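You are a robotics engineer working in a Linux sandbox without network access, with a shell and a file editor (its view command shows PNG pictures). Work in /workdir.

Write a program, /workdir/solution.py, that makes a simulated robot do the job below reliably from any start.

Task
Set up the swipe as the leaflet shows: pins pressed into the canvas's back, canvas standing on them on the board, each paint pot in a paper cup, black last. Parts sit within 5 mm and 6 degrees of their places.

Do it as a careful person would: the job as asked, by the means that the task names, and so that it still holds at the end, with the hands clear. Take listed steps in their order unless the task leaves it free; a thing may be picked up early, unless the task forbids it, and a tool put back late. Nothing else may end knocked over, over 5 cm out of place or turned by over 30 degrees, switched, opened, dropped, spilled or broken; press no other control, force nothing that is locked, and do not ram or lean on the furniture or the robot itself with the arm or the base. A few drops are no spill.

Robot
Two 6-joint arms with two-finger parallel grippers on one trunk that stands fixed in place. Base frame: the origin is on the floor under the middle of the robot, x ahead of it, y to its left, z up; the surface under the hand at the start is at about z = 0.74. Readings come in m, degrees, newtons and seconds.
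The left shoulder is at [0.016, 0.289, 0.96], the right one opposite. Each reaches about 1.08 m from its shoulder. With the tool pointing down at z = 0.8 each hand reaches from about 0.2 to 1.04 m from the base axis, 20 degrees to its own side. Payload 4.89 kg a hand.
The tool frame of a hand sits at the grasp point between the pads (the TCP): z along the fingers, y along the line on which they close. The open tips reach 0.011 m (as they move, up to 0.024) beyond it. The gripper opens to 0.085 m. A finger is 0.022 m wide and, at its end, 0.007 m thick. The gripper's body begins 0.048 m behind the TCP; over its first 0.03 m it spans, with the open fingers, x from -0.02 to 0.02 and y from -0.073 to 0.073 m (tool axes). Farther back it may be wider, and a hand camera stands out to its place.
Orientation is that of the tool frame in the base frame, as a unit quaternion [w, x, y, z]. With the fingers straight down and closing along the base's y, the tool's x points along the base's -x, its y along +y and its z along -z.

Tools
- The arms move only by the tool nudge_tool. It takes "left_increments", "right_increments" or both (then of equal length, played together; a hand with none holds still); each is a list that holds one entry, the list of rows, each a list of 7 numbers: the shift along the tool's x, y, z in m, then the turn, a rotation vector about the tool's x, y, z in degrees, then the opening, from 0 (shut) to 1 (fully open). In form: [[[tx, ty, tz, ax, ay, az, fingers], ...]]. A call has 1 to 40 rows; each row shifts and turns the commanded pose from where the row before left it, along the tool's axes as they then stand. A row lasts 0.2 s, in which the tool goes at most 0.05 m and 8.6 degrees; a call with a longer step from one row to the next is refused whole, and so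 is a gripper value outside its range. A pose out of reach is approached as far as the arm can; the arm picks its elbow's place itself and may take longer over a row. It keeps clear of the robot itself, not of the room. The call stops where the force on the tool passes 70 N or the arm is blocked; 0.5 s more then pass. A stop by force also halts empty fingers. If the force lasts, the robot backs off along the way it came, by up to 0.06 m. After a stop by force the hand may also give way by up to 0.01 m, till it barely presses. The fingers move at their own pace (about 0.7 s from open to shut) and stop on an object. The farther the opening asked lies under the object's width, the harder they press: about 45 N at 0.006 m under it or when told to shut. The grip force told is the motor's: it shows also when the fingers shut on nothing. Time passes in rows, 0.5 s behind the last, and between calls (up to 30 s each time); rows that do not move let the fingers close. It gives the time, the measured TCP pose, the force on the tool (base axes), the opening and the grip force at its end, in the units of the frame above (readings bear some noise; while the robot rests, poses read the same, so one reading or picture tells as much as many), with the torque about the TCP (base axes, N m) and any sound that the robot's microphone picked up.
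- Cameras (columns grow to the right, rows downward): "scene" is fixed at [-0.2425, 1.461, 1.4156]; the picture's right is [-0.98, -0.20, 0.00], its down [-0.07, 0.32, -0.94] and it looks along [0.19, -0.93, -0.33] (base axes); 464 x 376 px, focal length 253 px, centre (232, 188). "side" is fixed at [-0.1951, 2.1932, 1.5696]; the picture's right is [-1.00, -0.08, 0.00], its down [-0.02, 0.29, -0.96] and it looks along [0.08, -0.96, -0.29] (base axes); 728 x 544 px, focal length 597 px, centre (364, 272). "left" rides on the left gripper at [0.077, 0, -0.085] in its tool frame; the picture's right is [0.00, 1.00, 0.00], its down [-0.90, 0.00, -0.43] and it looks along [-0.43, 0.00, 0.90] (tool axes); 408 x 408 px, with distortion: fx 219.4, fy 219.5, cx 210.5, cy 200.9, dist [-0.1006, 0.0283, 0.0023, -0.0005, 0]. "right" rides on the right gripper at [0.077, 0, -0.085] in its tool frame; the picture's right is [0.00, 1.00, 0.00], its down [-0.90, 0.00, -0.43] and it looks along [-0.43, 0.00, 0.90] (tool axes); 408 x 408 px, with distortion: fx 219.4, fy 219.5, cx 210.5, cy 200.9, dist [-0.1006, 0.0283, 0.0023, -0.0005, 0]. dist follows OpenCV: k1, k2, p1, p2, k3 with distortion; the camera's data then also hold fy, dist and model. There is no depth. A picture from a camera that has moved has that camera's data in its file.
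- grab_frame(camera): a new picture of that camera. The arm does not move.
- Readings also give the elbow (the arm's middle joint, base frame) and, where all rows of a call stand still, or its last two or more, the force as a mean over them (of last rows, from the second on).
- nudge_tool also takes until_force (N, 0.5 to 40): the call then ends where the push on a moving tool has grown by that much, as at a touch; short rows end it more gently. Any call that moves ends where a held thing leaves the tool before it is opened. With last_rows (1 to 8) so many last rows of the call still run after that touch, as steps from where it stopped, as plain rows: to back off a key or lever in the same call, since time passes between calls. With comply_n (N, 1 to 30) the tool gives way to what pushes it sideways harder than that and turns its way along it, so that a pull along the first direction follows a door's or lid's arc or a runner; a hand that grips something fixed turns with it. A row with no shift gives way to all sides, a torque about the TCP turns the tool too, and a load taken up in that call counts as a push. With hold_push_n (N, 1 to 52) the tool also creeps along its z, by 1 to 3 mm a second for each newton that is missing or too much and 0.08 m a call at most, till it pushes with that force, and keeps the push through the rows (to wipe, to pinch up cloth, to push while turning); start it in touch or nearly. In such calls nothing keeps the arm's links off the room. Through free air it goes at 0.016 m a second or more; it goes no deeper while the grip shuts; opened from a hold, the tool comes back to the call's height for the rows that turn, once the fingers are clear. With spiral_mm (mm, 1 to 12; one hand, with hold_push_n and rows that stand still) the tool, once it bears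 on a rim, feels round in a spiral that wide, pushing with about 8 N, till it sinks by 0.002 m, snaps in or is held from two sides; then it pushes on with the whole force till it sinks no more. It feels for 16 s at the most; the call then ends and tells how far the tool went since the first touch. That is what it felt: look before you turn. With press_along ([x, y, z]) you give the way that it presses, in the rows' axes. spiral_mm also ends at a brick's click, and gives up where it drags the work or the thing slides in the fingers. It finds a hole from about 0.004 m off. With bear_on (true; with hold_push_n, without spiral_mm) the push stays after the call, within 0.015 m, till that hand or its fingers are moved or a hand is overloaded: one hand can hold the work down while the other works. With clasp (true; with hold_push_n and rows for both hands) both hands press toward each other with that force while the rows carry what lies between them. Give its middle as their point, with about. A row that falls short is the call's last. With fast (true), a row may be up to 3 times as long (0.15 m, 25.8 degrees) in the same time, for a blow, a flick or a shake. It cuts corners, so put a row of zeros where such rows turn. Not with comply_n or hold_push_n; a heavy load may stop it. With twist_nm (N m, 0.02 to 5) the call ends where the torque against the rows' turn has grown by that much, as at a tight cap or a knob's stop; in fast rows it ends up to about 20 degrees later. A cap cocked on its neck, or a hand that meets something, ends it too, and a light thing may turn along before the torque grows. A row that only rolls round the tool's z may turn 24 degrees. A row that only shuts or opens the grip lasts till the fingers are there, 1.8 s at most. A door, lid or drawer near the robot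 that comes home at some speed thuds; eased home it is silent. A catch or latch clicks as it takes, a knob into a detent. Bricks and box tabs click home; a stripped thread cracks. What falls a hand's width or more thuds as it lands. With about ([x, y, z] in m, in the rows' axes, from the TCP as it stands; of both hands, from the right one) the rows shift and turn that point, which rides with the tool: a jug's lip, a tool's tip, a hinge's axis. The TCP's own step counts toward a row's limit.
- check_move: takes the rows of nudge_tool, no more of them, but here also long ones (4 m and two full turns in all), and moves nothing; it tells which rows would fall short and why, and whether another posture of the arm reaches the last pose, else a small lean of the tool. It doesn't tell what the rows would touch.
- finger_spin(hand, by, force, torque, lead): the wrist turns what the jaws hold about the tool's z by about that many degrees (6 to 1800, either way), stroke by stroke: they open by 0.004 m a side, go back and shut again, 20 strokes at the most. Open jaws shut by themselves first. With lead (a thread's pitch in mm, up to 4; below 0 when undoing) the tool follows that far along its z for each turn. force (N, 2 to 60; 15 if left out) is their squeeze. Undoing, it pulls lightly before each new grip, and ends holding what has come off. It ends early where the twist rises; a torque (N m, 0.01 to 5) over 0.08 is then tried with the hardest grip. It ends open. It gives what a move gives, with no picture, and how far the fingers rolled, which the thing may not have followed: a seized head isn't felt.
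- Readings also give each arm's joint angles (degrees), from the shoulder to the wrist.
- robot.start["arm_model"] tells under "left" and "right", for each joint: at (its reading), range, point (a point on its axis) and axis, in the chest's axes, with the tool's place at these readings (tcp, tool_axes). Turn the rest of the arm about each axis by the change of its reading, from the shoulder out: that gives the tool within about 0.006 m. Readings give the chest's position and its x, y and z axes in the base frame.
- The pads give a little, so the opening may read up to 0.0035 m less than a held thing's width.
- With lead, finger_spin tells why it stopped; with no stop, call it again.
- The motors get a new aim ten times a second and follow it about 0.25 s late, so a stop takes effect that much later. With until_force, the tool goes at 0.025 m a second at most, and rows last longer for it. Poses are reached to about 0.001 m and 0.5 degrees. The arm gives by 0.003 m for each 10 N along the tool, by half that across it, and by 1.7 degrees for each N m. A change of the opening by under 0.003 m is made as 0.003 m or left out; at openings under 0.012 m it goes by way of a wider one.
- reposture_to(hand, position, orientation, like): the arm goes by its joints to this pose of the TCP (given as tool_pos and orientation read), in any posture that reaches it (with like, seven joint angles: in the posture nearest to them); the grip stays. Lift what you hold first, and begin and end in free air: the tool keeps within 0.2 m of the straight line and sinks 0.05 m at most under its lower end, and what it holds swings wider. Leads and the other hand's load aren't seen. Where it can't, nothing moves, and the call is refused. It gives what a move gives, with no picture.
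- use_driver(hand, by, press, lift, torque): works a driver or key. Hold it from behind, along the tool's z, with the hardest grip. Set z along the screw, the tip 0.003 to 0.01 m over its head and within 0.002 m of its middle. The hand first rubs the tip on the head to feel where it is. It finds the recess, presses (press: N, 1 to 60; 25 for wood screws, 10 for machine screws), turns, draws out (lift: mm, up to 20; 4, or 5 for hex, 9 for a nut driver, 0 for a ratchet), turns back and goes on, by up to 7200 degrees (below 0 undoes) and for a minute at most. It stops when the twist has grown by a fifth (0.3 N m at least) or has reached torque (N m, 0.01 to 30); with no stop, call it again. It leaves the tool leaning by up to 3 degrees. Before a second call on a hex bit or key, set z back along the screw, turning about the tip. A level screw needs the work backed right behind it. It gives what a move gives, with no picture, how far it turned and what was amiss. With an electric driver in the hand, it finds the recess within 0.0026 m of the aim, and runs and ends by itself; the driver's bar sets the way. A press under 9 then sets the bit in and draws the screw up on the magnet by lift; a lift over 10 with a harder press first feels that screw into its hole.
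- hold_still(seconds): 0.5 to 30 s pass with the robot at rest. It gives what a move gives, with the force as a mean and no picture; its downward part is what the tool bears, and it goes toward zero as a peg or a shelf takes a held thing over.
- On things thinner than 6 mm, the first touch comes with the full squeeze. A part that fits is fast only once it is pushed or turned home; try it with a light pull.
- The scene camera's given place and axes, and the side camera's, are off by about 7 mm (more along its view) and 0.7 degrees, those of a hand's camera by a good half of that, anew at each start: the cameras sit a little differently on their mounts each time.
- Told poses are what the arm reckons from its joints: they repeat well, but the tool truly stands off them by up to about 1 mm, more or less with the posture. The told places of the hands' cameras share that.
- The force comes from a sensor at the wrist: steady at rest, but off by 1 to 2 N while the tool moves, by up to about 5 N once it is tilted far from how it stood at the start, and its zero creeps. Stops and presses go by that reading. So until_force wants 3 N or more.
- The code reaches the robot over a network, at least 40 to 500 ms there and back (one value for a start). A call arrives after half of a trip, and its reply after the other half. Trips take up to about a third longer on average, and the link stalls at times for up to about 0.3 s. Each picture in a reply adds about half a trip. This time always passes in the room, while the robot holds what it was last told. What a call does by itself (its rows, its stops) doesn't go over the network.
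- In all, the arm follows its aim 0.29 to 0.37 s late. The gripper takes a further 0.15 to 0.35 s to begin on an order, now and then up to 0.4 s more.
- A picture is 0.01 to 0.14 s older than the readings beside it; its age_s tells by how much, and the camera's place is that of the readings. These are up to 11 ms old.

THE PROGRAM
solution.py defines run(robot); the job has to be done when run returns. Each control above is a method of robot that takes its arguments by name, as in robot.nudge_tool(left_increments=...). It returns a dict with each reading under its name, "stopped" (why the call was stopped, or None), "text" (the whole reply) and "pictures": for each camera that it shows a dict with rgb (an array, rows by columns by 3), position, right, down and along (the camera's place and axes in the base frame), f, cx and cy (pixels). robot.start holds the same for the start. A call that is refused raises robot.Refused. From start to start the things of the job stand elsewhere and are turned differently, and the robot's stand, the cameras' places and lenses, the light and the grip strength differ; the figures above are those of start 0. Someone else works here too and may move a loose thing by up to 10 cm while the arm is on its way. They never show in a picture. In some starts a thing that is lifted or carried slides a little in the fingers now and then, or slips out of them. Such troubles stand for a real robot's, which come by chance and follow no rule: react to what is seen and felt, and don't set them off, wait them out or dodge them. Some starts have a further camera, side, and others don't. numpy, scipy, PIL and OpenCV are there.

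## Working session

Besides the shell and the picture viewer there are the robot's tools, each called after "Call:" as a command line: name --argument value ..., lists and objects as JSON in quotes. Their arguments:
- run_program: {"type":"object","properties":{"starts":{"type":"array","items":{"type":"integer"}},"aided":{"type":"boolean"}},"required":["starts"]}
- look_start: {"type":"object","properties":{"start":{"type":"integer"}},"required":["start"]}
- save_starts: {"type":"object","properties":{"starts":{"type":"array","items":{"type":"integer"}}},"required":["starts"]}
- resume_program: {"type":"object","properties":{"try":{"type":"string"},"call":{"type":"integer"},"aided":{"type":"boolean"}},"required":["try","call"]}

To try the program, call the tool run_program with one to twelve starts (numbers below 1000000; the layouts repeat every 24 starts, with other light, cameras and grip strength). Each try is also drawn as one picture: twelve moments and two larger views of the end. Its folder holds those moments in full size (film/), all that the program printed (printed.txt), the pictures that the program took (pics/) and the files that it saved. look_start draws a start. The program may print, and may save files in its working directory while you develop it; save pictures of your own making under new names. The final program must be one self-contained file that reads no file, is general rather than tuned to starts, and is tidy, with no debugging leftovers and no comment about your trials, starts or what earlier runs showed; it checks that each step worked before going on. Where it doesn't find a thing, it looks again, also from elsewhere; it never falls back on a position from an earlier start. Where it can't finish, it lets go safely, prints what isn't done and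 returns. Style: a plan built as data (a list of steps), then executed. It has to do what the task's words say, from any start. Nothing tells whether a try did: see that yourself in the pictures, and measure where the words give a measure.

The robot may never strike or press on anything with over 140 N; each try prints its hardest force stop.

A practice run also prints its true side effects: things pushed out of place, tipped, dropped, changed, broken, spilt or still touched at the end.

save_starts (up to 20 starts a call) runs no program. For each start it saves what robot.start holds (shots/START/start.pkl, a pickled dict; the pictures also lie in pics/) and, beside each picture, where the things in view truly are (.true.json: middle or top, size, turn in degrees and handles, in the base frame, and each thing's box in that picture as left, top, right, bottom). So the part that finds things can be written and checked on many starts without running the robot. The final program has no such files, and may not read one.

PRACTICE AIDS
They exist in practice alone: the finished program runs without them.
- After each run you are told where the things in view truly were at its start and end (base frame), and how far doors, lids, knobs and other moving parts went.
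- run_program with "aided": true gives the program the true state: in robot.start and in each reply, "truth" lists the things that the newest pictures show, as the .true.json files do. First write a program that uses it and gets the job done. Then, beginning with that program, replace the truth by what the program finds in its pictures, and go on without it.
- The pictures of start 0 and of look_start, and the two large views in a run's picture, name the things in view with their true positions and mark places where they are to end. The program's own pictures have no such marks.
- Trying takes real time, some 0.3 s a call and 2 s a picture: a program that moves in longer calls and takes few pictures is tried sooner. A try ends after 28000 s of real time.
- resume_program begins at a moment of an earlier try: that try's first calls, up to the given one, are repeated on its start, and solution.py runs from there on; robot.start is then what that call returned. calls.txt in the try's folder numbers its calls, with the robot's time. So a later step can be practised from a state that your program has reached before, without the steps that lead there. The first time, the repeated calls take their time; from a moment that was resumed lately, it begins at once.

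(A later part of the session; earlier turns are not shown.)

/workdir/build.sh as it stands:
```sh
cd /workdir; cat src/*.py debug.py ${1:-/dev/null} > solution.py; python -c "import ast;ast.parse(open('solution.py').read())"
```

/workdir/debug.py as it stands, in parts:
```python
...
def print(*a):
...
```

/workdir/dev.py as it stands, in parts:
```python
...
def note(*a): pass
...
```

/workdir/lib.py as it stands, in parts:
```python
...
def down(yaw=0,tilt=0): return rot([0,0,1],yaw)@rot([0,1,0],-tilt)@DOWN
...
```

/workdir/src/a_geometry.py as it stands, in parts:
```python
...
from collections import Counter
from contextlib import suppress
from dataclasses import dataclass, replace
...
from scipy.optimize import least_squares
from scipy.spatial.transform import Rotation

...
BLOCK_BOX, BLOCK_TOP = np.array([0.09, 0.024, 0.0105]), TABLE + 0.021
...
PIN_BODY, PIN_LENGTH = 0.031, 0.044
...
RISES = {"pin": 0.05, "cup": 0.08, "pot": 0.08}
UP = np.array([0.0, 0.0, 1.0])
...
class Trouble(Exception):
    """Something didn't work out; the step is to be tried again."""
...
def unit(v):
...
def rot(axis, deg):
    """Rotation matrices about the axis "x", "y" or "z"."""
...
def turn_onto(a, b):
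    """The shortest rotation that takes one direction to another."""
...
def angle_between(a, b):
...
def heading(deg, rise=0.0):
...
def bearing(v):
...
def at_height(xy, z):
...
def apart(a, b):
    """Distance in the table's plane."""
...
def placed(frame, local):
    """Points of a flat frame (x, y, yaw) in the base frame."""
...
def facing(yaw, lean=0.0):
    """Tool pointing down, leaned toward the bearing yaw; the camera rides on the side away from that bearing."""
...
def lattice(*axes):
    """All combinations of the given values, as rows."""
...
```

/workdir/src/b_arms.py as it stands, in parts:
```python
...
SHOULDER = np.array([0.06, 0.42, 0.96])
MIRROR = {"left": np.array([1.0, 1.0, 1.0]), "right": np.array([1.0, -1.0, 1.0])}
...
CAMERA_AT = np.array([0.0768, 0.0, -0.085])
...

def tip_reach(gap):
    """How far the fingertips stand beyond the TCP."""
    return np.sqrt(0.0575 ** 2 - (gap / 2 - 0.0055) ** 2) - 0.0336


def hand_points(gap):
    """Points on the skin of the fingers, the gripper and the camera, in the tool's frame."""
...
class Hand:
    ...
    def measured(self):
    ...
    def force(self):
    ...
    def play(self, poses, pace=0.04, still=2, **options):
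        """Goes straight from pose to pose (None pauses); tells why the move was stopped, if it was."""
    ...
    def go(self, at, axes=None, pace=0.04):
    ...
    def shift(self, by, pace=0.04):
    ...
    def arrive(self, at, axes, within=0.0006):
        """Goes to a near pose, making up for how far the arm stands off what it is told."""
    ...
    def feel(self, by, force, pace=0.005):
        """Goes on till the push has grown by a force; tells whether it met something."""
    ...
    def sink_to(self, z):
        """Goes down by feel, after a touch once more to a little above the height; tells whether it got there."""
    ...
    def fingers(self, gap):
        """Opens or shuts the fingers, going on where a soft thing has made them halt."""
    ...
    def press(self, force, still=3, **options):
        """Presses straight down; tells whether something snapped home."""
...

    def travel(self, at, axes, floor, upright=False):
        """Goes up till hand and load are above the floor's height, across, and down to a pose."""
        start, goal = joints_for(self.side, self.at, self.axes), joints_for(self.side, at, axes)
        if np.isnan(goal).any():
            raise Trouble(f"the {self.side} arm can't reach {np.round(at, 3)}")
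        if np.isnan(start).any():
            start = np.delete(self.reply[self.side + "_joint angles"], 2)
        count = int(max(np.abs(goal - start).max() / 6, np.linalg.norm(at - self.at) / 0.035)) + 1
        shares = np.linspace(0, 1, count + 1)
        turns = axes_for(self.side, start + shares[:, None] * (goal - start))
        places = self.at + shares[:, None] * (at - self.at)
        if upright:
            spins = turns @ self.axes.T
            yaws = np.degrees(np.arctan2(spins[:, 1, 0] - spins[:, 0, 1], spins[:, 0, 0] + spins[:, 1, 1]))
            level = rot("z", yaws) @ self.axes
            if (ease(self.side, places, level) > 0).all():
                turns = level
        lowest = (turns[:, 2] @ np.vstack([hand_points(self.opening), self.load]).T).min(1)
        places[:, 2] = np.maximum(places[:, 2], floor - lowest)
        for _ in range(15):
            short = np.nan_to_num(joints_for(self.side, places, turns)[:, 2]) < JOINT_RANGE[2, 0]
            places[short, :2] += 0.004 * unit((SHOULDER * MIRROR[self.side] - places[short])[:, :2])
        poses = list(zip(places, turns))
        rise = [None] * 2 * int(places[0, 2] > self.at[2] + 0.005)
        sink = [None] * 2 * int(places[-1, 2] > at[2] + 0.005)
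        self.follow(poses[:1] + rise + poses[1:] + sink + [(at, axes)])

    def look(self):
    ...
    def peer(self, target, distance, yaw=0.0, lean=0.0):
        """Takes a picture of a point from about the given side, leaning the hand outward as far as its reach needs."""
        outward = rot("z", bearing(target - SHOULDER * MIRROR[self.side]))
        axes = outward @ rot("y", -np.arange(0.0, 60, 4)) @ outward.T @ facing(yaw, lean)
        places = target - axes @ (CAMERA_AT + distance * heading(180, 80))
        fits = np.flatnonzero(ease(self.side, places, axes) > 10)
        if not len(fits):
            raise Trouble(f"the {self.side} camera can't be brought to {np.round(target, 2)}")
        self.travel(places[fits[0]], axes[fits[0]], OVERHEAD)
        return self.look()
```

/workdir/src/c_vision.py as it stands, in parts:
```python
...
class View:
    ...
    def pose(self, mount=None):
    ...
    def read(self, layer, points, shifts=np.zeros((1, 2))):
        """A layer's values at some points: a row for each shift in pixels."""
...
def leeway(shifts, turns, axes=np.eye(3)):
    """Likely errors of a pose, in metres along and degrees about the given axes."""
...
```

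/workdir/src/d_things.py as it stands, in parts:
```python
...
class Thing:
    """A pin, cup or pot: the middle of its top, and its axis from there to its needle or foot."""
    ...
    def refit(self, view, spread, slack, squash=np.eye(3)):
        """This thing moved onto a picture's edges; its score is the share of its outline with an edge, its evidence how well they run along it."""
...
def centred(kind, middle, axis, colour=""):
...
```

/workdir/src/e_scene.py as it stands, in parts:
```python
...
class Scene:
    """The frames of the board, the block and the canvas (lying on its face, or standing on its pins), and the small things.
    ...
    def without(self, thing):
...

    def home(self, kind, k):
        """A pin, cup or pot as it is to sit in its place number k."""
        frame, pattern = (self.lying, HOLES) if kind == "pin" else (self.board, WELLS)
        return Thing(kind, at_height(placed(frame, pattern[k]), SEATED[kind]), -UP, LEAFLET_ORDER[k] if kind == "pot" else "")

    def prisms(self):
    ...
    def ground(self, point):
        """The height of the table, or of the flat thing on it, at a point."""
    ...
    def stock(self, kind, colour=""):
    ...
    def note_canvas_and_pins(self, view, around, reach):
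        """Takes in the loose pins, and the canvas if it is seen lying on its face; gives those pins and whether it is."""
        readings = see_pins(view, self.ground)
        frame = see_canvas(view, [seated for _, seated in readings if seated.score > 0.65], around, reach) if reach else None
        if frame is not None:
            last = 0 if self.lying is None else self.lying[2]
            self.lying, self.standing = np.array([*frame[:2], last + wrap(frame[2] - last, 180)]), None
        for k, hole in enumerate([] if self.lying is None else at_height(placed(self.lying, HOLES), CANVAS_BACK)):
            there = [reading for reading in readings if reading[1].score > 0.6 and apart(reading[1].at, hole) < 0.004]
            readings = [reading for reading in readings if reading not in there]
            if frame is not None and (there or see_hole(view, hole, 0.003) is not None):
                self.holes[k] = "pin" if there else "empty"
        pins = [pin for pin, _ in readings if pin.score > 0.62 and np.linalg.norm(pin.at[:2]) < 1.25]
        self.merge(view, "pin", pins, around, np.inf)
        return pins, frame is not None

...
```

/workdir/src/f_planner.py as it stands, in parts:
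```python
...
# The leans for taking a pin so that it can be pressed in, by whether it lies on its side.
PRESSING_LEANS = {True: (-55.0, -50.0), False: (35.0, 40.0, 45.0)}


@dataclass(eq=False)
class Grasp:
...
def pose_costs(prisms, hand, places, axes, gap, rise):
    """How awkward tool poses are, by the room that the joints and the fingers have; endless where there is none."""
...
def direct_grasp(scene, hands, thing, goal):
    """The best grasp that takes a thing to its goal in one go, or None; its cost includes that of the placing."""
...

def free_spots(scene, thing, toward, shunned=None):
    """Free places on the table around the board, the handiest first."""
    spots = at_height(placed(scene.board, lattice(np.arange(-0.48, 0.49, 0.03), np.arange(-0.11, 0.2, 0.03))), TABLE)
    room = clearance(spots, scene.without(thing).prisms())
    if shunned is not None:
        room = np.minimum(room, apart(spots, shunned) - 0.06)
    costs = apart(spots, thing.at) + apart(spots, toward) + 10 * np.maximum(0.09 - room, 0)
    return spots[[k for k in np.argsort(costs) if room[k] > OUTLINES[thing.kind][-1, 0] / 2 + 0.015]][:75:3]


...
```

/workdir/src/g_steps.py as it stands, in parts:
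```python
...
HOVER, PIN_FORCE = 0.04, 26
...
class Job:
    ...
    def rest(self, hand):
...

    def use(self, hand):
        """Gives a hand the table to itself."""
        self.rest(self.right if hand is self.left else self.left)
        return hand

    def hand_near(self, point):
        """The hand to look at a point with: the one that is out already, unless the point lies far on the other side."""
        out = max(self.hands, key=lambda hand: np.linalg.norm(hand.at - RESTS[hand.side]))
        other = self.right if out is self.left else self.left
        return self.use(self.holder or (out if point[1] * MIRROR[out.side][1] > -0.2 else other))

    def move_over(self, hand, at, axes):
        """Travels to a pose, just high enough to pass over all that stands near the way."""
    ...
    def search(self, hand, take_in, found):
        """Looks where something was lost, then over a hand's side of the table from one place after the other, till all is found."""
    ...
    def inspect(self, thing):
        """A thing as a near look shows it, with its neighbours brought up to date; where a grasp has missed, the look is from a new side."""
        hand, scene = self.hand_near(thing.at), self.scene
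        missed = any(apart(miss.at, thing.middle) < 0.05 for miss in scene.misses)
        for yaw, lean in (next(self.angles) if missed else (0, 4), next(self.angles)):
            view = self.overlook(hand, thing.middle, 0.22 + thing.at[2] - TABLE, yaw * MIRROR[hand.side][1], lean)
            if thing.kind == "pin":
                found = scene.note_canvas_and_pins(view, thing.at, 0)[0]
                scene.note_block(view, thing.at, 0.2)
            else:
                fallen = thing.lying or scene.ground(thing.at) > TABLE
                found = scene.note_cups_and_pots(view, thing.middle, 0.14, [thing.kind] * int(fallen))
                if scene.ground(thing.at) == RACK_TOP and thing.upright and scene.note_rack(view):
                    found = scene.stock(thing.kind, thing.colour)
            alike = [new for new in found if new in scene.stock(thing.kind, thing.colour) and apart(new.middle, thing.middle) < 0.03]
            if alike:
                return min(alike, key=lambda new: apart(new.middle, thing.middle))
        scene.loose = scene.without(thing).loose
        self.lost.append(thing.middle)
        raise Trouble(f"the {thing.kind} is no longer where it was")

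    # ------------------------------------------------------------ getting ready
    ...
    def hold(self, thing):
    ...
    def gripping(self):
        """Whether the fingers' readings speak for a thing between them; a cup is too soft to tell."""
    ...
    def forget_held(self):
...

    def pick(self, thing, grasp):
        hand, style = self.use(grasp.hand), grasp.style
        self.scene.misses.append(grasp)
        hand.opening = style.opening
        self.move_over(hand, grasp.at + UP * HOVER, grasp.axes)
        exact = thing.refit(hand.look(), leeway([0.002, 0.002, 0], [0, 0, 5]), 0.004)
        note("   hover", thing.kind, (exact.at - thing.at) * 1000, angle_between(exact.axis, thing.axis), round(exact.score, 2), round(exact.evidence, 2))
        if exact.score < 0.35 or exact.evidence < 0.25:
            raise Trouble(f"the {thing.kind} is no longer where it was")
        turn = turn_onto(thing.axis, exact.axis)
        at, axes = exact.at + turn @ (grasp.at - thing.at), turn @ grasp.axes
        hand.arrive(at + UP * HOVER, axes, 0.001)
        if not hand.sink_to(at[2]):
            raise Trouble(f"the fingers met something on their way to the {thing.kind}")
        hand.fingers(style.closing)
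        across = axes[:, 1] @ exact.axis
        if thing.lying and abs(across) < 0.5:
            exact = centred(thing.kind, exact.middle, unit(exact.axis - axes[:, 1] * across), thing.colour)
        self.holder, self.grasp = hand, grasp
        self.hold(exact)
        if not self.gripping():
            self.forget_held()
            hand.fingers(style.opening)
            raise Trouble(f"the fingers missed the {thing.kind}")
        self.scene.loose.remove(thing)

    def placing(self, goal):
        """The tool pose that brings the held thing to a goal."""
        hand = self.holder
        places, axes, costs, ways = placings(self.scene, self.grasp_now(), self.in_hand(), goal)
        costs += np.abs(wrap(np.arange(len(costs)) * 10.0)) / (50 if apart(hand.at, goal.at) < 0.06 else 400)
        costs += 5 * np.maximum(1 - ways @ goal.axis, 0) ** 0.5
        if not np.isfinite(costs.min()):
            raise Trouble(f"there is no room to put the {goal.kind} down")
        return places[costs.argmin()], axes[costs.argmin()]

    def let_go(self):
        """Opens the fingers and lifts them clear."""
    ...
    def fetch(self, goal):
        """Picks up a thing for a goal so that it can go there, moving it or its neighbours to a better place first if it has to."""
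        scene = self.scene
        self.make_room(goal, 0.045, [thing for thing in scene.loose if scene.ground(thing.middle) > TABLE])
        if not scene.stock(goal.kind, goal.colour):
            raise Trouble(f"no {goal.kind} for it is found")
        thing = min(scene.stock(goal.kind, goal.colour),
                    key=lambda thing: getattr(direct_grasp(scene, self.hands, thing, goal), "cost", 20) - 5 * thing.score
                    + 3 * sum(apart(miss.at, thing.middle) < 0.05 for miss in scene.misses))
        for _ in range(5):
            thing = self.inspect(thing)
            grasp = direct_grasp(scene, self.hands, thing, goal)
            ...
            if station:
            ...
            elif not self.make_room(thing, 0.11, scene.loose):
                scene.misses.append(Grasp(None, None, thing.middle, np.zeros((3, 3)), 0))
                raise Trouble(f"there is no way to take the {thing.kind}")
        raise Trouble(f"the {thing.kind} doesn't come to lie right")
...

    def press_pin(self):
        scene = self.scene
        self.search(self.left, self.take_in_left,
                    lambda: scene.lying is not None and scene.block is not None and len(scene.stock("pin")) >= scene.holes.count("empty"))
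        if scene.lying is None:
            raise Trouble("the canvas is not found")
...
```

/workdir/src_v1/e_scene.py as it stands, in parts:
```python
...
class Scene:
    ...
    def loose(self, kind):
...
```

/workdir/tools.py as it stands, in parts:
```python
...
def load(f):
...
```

```bash
cd /workdir && rm -rf src_v5 && cp -r src src_v5 && python - <<'E'
import re
def sub(f,a,b,n=1):
    s=open(f).read(); assert s.count(a)==n,(f,a,s.count(a)); open(f,'w').write(s.replace(a,b))
A,B,E_,F,G='src/a_geometry.py','src/b_arms.py','src/e_scene.py','src/f_planner.py','src/g_steps.py'
sub(A,"from contextlib import suppress","from contextlib import contextmanager, suppress")
sub(A,"from scipy.spatial.transform import Rotation","from scipy.spatial.distance import cdist\nfrom scipy.spatial.transform import Rotation")
sub(B,'''def tip_reach(gap):''','''def within_reach(point):
    return min(apart(point, SHOULDER * flip) for flip in MIRROR.values()) < 1.12


def tip_reach(gap):''')
sub(B,'''    def travel(self, at, axes, floor, upright=False):''','''    def pull(self, force, rise):
        """Pulls upward with about a force till the hand has risen that far; tells whether it has."""
        goal, unloaded = self.measured()[0][2] + rise, self.force[2]
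        for _ in range(30):
            stopped = self.play([(self.at + UP * 0.00035 * (force + 3 + self.force[2] - unloaded), self.axes)], 0.001, still=25)
            if stopped or self.measured()[0][2] > goal:
                return not stopped
        return False

    def travel(self, at, axes, floor, upright=False):''')
sub(B,'''        """Takes a picture of a point from about the given side, leaning the hand outward as far as its reach needs."""
        outward = rot("z", bearing(target - SHOULDER * MIRROR[self.side]))
        axes = outward @ rot("y", -np.arange(0.0, 60, 4)) @ outward.T @ facing(yaw, lean)
        places = target - axes @ (CAMERA_AT + distance * heading(180, 80))
''','''        """Takes a picture of a point from about the given side, leaning the hand outward and standing off as far as its reach needs."""
        outward = rot("z", bearing(target - SHOULDER * MIRROR[self.side]))
        distances, leans = lattice(distance + np.array([0, 0.1, 0.2]), np.arange(0, 60, 4)).T
        axes = outward @ rot("y", -leans) @ outward.T @ facing(yaw, lean)
        places = target - axes @ CAMERA_AT - distances[:, None] * (axes @ heading(180, 80))
''')
sub(E_,"pin.score > 0.62 and np.linalg.norm(pin.at[:2]) < 1.25]","pin.score > 0.62 and within_reach(pin.at)]")
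s=open(F).read()
s=s.replace('''def free_spots(scene''','''def drawing(scene, pin, grasp, helper):
    """For a pin that stands in the block: the grasp turned so that it leaves room for another hand, the pose in which that hand's
    shut fingers hold the block down, and the pull that this withstands; None if the hands can't do it."""
    turns = rot("z", np.arange(0.0, 360, 10))
    grips, grip_axes = pin.at + turns @ (grasp.at - pin.at), turns @ grasp.axes
    grip_costs = pose_costs(scene.without(pin).prisms(), grasp.hand, grips, grip_axes, grasp.style.opening, RISES["pin"])
    along = (pin.at - scene.block)[:2] @ heading(scene.block[2])[:2]
    yaws, leans, spans = lattice(np.arange(0, 360, 15), (-45, 38), (0.06, 0.07, 0.08)).T
    axes, pulls = facing(yaws, leans), np.minimum(0.85 * BLOCK_FORCE * (1 - spans / (abs(along) + BLOCK_BOX[0])), 15)
    places = at_height(placed(scene.block, np.outer(along - np.copysign(spans, along), [1, 0])), BLOCK_TOP)
    places -= np.copysign(0.011, leans)[:, None] * axes[..., 0] + tip_reach(0) * axes[..., 2]
    costs = pose_costs(scene.prisms(), helper, places + UP * 0.008, axes, 0, RISES["pin"]) - pulls / 2
    taking, holding = hand_points(grasp.style.opening), hand_points(0)
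    best, plan = np.inf, None
    for j, k in itertools.product(np.flatnonzero(np.isfinite(grip_costs)), np.flatnonzero(np.isfinite(costs))):
        room = cdist((grips[j] + taking @ grip_axes[j].T)[:, :2], (places[k] + holding @ axes[k].T)[:, :2]).min()
        if room > 0.02 and grip_costs[j] + costs[k] + 0.1 / room < best:
            best = grip_costs[j] + costs[k] + 0.1 / room
            plan = replace(grasp, at=grips[j], axes=grip_axes[j]), places[k], axes[k], pulls[k]
    return plan


def free_spots(scene''')
s=s.replace('''False: (35.0, 40.0, 45.0)}
''','''False: (35.0, 40.0, 45.0)}
BLOCK_FORCE = 40
''')
open(F,'w').write(s)
sub(G,'''    def use(self, hand):
        """Gives a hand the table to itself."""
        self.rest(self.right if hand is self.left else self.left)
        return hand
''','''    def other(self, hand):
        return self.right if hand is self.left else self.left

    def use(self, hand):
        """Gives a hand the table to itself."""
        self.rest(self.other(hand))
        return hand
''')
sub(G,'''        other = self.right if out is self.left else self.left
        return self.use(self.holder or (out if point[1] * MIRROR[out.side][1] > -0.2 else other))''','''        return self.use(self.holder or (out if point[1] * MIRROR[out.side][1] > -0.2 else self.other(out)))''')
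sub(G,'''        scene.loose = scene.without(thing).loose
        self.lost.append(thing.middle)
''','''        scene.loose = scene.without(thing).loose
        scene.note_miss(thing)
        self.lost.append(thing.middle)
''')
sub(G,'''                scene.misses.append(Grasp(None, None, thing.middle, np.zeros((3, 3)), 0))
''','''                scene.note_miss(thing)
''')
sub(E_,'''    def home(self, kind, k):''','''    def note_miss(self, thing):
        """Notes that a thing could not be had, so that others are tried before it."""
        self.misses.append(Grasp(None, None, thing.middle, np.zeros((3, 3)), 0))

    def home(self, kind, k):''')
s=open(G).read()
a=s.index("    def pick(self, thing, grasp):"); b=s.index("    def placing(self, goal):")
s=s[:a]+'''    def hover(self, thing, grasp):
        """Brings the open fingers over a thing; gives the thing as a last look shows it and the height to grip it at."""
        hand = self.use(grasp.hand)
        self.scene.misses.append(grasp)
        hand.opening = grasp.style.opening
        self.move_over(hand, grasp.at + UP * HOVER, grasp.axes)
        exact = thing.refit(hand.look(), leeway([0.002, 0.002, 0], [0, 0, 5]), 0.004)
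        note("   hover", thing.kind, (exact.at - thing.at) * 1000, angle_between(exact.axis, thing.axis), round(exact.score, 2), round(exact.evidence, 2))
        if exact.score < 0.35 or exact.evidence < 0.25:
            raise Trouble(f"the {thing.kind} is no longer where it was")
        turn = turn_onto(thing.axis, exact.axis)
        at = exact.at + turn @ (grasp.at - thing.at)
        hand.arrive(at + UP * HOVER, turn @ grasp.axes, 0.001)
        return exact, at[2]

    def grip(self, thing, z, grasp):
        """Goes down to a height and shuts the fingers on a thing."""
        hand, style = grasp.hand, grasp.style
        if not hand.sink_to(z):
            raise Trouble(f"the fingers met something on their way to the {thing.kind}")
        hand.fingers(style.closing)
        across = hand.measured()[1][:, 1]
        if thing.lying and abs(across @ thing.axis) < 0.5:
            thing = centred(thing.kind, thing.middle, unit(thing.axis - across * (across @ thing.axis)), thing.colour)
        self.holder, self.grasp = hand, grasp
        self.hold(thing)
        if not self.gripping():
            self.forget_held()
            hand.fingers(style.opening)
            raise Trouble(f"the fingers missed the {thing.kind}")

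    def pick(self, thing, grasp):
        scene = self.scene
        in_block = thing.kind == "pin" and thing.upright and scene.ground(thing.at) == BLOCK_TOP
        if plan := in_block and drawing(scene, thing, grasp, self.other(grasp.hand)):
            self.draw_pin(thing, *plan)
        else:
            self.grip(*self.hover(thing, grasp), grasp)
        scene.loose.remove(thing)

'''+s[b:]
s=s.replace('''    def press_pin(self):
        scene = self.scene
        self.search(self.left, self.take_in_left,
                    lambda: scene.lying is not None and scene.block is not None and len(scene.stock("pin")) >= scene.holes.count("empty"))
''','''    @contextmanager
    def block_held(self, hand, at, axes):
        """Meanwhile, the shut fingers of a hand hold the block down."""
        hand.opening = 0.0
        self.move_over(hand, at + UP * 0.02 - axes[:, 2] * 0.05, axes)
        hand.go(at + UP * 0.015)
        hand.arrive(at + UP * 0.015, axes, 0.001)
        try:
            if not hand.feel(-UP * 0.02, 4):
                raise Trouble("the block is no longer where it was")
            hand.press(BLOCK_FORCE, 8, bear_on=True)
            yield
        finally:
            hand.play([(hand.at + UP * 0.06, axes)], 0.01)
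            hand.at, hand.axes = hand.measured()
            hand.shift(-axes[:, 2] * 0.05)
            self.rest(hand)

    def draw_pin(self, pin, grasp, at, axes, force):
        """Pulls a pin out of the block, which the other hand holds down in the given pose."""
        exact, z = self.hover(pin, grasp)
        note("   draw", bearing(grasp.axes[:, 2]), at, bearing(axes[:, 2]), force)
        with self.block_held(self.other(grasp.hand), at, axes):
            self.grip(exact, z, grasp)
            if not grasp.hand.pull(force, PIN_LENGTH - PIN_BODY + 0.002):
                self.let_go()
                raise Trouble("the pin doesn't come out of the block")

    def press_pin(self):
        scene = self.scene
        self.search(self.left, self.take_in_left, lambda: scene.lying is not None and scene.block is not None
                    and sum(pin.score > 0.75 * self.wary for pin in scene.stock("pin")) >= scene.holes.count("empty"))
''')
open(G,'w').write(s)
E
grep -n "plan pin\|STEP\|slab\|hover" runs/027_start47/log.txt | head -20 | cut -c1-200
cat > t11.py <<'E'
exec(open('dev.py').read())
st=pickle.load(open(sorted(glob.glob('runs/027_start47/s*.pkl'))[3],'rb'))
print(sorted(glob.glob('runs/027_start47/s*.pkl')))
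sc=Scene(); vars(sc).update(st['scene']); sc.loose=[Thing(**t) for t in st['scene']['loose']]
print(sc.block,sc.lying,[(t.kind,t.at,t.axis) for t in sc.loose if t.kind=='pin'])
class H: pass
L,R=H(),H(); L.side='left'; R.side='right'
pin=[t for t in sc.loose if t.kind=='pin' and t.upright][0]
for k in range(4):
    g=direct_grasp(sc,[L,R],pin,sc.home('pin',k))
    t=time.time(); p=drawing(sc,pin,g,R)
    print(k,g.hand.side,round(g.cost,1),angle_between(g.axes[:,2],-UP),time.time()-t, p and (bearing(p[0].axes[:,2]),p[1],bearing(p[2][:,2]),p[2][2,0],p[3]))
E
python t11.py
```

```text
2:== STEP right camera tuned on the board #0 real 0 cpu 1
16:== STEP left camera tuned on the board #11 real 59 cpu 3
28:== STEP pin 1 pressed into the canvas #20 real 118 cpu 4
31:   slab warm [0.7978 0.3496 0.0988] 0.57 0.98
36:   plan pin  [0.8466 0.3464 0.7917] [-0. -0. -1.] 0.9
40:   hover pin [-0.4997  0.4258  0.    ] 8.521511314599317e-30 0.81 0.77
78:== STEP pin 1 pressed into the canvas #48 real 298 cpu 11
81:   plan pin  [0.9738 0.3308 0.7502] [0.9782 0.1884 0.0872] 0.83
85:   hover pin [-0.3282 -0.0106  0.    ] 0.17049264901781952 0.82 0.71
98:   plan pin  [0.9398 0.3636 0.7502] [ 0.1682 -0.9819  0.0872] 0.86
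102:   hover pin [-0.3554 -0.2059  0.    ] 0.042744576091676964 0.71 0.75
111:== STEP pin 1 pressed into the canvas #70 real 437 cpu 13
114:   plan pin  [0.9401 0.3632 0.7502] [ 0.1637 -0.9826  0.0872] 0.79
118:   hover pin [-0.1098  0.139   0.    ] 0.5147642194288015 0.74 0.73
127:== STEP pin 1 pressed into the canvas #80 real 521 cpu 14
130:   plan pin  [0.9395 0.3635 0.7502] [ 0.175  -0.9807  0.0872] 0.78
134:   hover pin [-0.1011 -0.1068  0.    ] 0.8819866268573644 0.7 0.76
143:== STEP pin 1 pressed into the canvas #90 real 577 cpu 15
146:   plan pin  [0.9402 0.3631 0.7502] [ 0.1595 -0.9833  0.0872] 0.8
150:   hover pin [0.7905 0.6098 0.    ] 0.2915728230037158 0.76 0.63
['runs/027_start47/s000.pkl', 'runs/027_start47/s011.pkl', 'runs/027_start47/s020.pkl', 'runs/027_start47/s048.pkl', 'runs/027_start47/s070.pkl', 'runs/027_start47/s080.pkl', 'runs/027_start47/s090.pkl', 'runs/027_start47/s119.pkl', 'runs/027_start47/s146.pkl', 'runs/027_start47/s154.pkl', 'runs/027_start47/s172.pkl', 'runs/027_start47/s216.pkl', 'runs/027_start47/s222.pkl', 'runs/027_start47/s224.pkl', 'runs/027_start47/s226.pkl', 'runs/027_start47/s228.pkl', 'runs/027_start47/s230.pkl', 'runs/027_start47/s232.pkl', 'runs/027_start47/s234.pkl']
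[ 0.7969  0.3494 -0.4941] [0.7944 0.2206 3.2219] [('pin', array([0.9742, 0.3293, 0.7502]), array([0.977 , 0.1945, 0.0872])), ('pin', array([0.9473, 0.3293, 0.7502]), array([0.9852, 0.1475, 0.0872])), ('pin', array([0.6826, 0.387 , 0.7502]), array([-0.9592, -0.2689,  0.0872])), ('pin', array([0.8709, 0.3718, 0.7502]), array([-0.6808, -0.7273,  0.0872]))]Traceback (most recent call last):
  File "/workdir/t11.py", line 8, in <module>
    pin=[t for t in sc.loose if t.kind=='pin' and t.upright][0]
        ~~~~~~~~~~~~~~~~~~~~~~~~~~~~~~~~~~~~~~~~~~~~~~~~~~~~^^^
IndexError: list index out of range
```

```bash
cd /workdir && python - <<'E'
s=open('t11.py').read()
s=s.replace("pin=[t for t in sc.loose if t.kind=='pin' and t.upright][0]","sc.loose=[t for t in sc.loose if t.kind!='pin' or t.at[0]<0.7 or t.at[0]>0.96]; pin=Thing('pin',np.array([0.8466,0.3464,0.7917]),-UP); sc.loose.append(pin)")
s+='''
for blk in ([0.797,0.35,0],[0.75,0.3,40],[0.85,0.25,90],[0.8,0.45,0],[0.9,0.39,0],[0.7,0.35,0]):
  for al in (-0.06,-0.03,0.0,0.05):
    sc.block=np.array(blk,float); pin.at=at_height(placed(sc.block,[al,0]),0.7917)
    g=direct_grasp(sc,[L,R],pin,sc.home('pin',0))
    t=time.time(); p=g and drawing(sc,pin,g,R if g.hand is L else L)
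    print(blk,al,g and g.hand.side,round(time.time()-t,1), p and (round(bearing(p[0].axes[:,2])),p[1],round(bearing(p[2][:,2])),round(p[2][2,0],1),round(p[3],1)))
'''
open('t11.py','w').write(s)
E
python t11.py
```

```text
['runs/027_start47/s000.pkl', 'runs/027_start47/s011.pkl', 'runs/027_start47/s020.pkl', 'runs/027_start47/s048.pkl', 'runs/027_start47/s070.pkl', 'runs/027_start47/s080.pkl', 'runs/027_start47/s090.pkl', 'runs/027_start47/s119.pkl', 'runs/027_start47/s146.pkl', 'runs/027_start47/s154.pkl', 'runs/027_start47/s172.pkl', 'runs/027_start47/s216.pkl', 'runs/027_start47/s222.pkl', 'runs/027_start47/s224.pkl', 'runs/027_start47/s226.pkl', 'runs/027_start47/s228.pkl', 'runs/027_start47/s230.pkl', 'runs/027_start47/s232.pkl', 'runs/027_start47/s234.pkl']
[ 0.7969  0.3494 -0.4941] [0.7944 0.2206 3.2219] [('pin', array([0.9742, 0.3293, 0.7502]), array([0.977 , 0.1945, 0.0872])), ('pin', array([0.9473, 0.3293, 0.7502]), array([0.9852, 0.1475, 0.0872])), ('pin', array([0.6826, 0.387 , 0.7502]), array([-0.9592, -0.2689,  0.0872])), ('pin', array([0.8709, 0.3718, 0.7502]), array([-0.6808, -0.7273,  0.0872]))]
0 left 2.2 35.0 0.03353142738342285 (-130.0, array([0.7637, 0.3445, 0.7864]), 59.99999999999999, np.float64(-0.6156614753256583), np.float64(14.535809457319576))
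1 left 2.2 35.0 0.02936863899230957 (-130.0, array([0.7637, 0.3445, 0.7864]), 59.99999999999999, np.float64(-0.6156614753256583), np.float64(14.535809457319576))
2 left 2.1 35.0 0.029038429260253906 (-130.0, array([0.7637, 0.3445, 0.7864]), 59.99999999999999, np.float64(-0.6156614753256583), np.float64(14.535809457319576))
3 left 2.1 35.0 0.028380155563354492 (-130.0, array([0.7637, 0.3445, 0.7864]), 59.99999999999999, np.float64(-0.6156614753256583), np.float64(14.535809457319576))
[0.797, 0.35, 0] -0.06 left 0.0 None
[0.797, 0.35, 0] -0.03 left 0.0 None
[0.797, 0.35, 0] 0.0 left 0.1 (160, array([0.7319, 0.3471, 0.7864]), 30, np.float64(-0.6), np.float64(11.3))
[0.797, 0.35, 0] 0.05 left 0.0 (-120, array([0.7628, 0.3458, 0.7864]), 45, np.float64(-0.6), np.float64(14.6))
[0.75, 0.3, 40] -0.06 left 0.1 None
[0.75, 0.3, 40] -0.03 left 0.1 None
[0.75, 0.3, 40] 0.0 left 0.2 (-140, array([0.6984, 0.2599, 0.7864]), 15, np.float64(-0.6), np.float64(11.3))
[0.75, 0.3, 40] 0.05 left 0.1 (-130, array([0.7241, 0.2756, 0.7864]), 60, np.float64(-0.6), np.float64(14.6))
[0.85, 0.25, 90] -0.06 left 0.1 None
[0.85, 0.25, 90] -0.03 left 0.0 None
[0.85, 0.25, 90] 0.0 left 0.1 (-90, array([0.8471, 0.1849, 0.7864]), 60, np.float64(-0.6), np.float64(11.3))
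[0.85, 0.25, 90] 0.05 left 0.1 (-90, array([0.8471, 0.2149, 0.7864]), 60, np.float64(-0.6), np.float64(14.6))
[0.8, 0.45, 0] -0.06 left 0.0 None
[0.8, 0.45, 0] -0.03 left 0.0 None
[0.8, 0.45, 0] 0.0 left 0.0 None
[0.8, 0.45, 0] 0.05 left 0.0 None
[0.9, 0.39, 0] -0.06 left 0.0 None
[0.9, 0.39, 0] -0.03 left 0.0 None
[0.9, 0.39, 0] 0.0 left 0.0 None
[0.9, 0.39, 0] 0.05 left 0.0 None
[0.7, 0.35, 0] -0.06 left 0.2 (-60, array([0.72  , 0.3411, 0.7855]), 90, np.float64(0.7), np.float64(15.0))
[0.7, 0.35, 0] -0.03 left 0.1 (-60, array([0.75  , 0.3411, 0.7855]), 90, np.float64(0.7), np.float64(11.3))
[0.7, 0.35, 0] 0.0 left 0.2 (160, array([0.6349, 0.3471, 0.7864]), 30, np.float64(-0.6), np.float64(11.3))
[0.7, 0.35, 0] 0.05 left 0.2 (150, array([0.6649, 0.3471, 0.7864]), 30, np.float64(-0.6), np.float64(14.6))
```

```bash
cd /workdir && echo "DEADLINE=_time.time()+4800" > mode.py; sh build.sh mode.py
```

```text
(no output)
```

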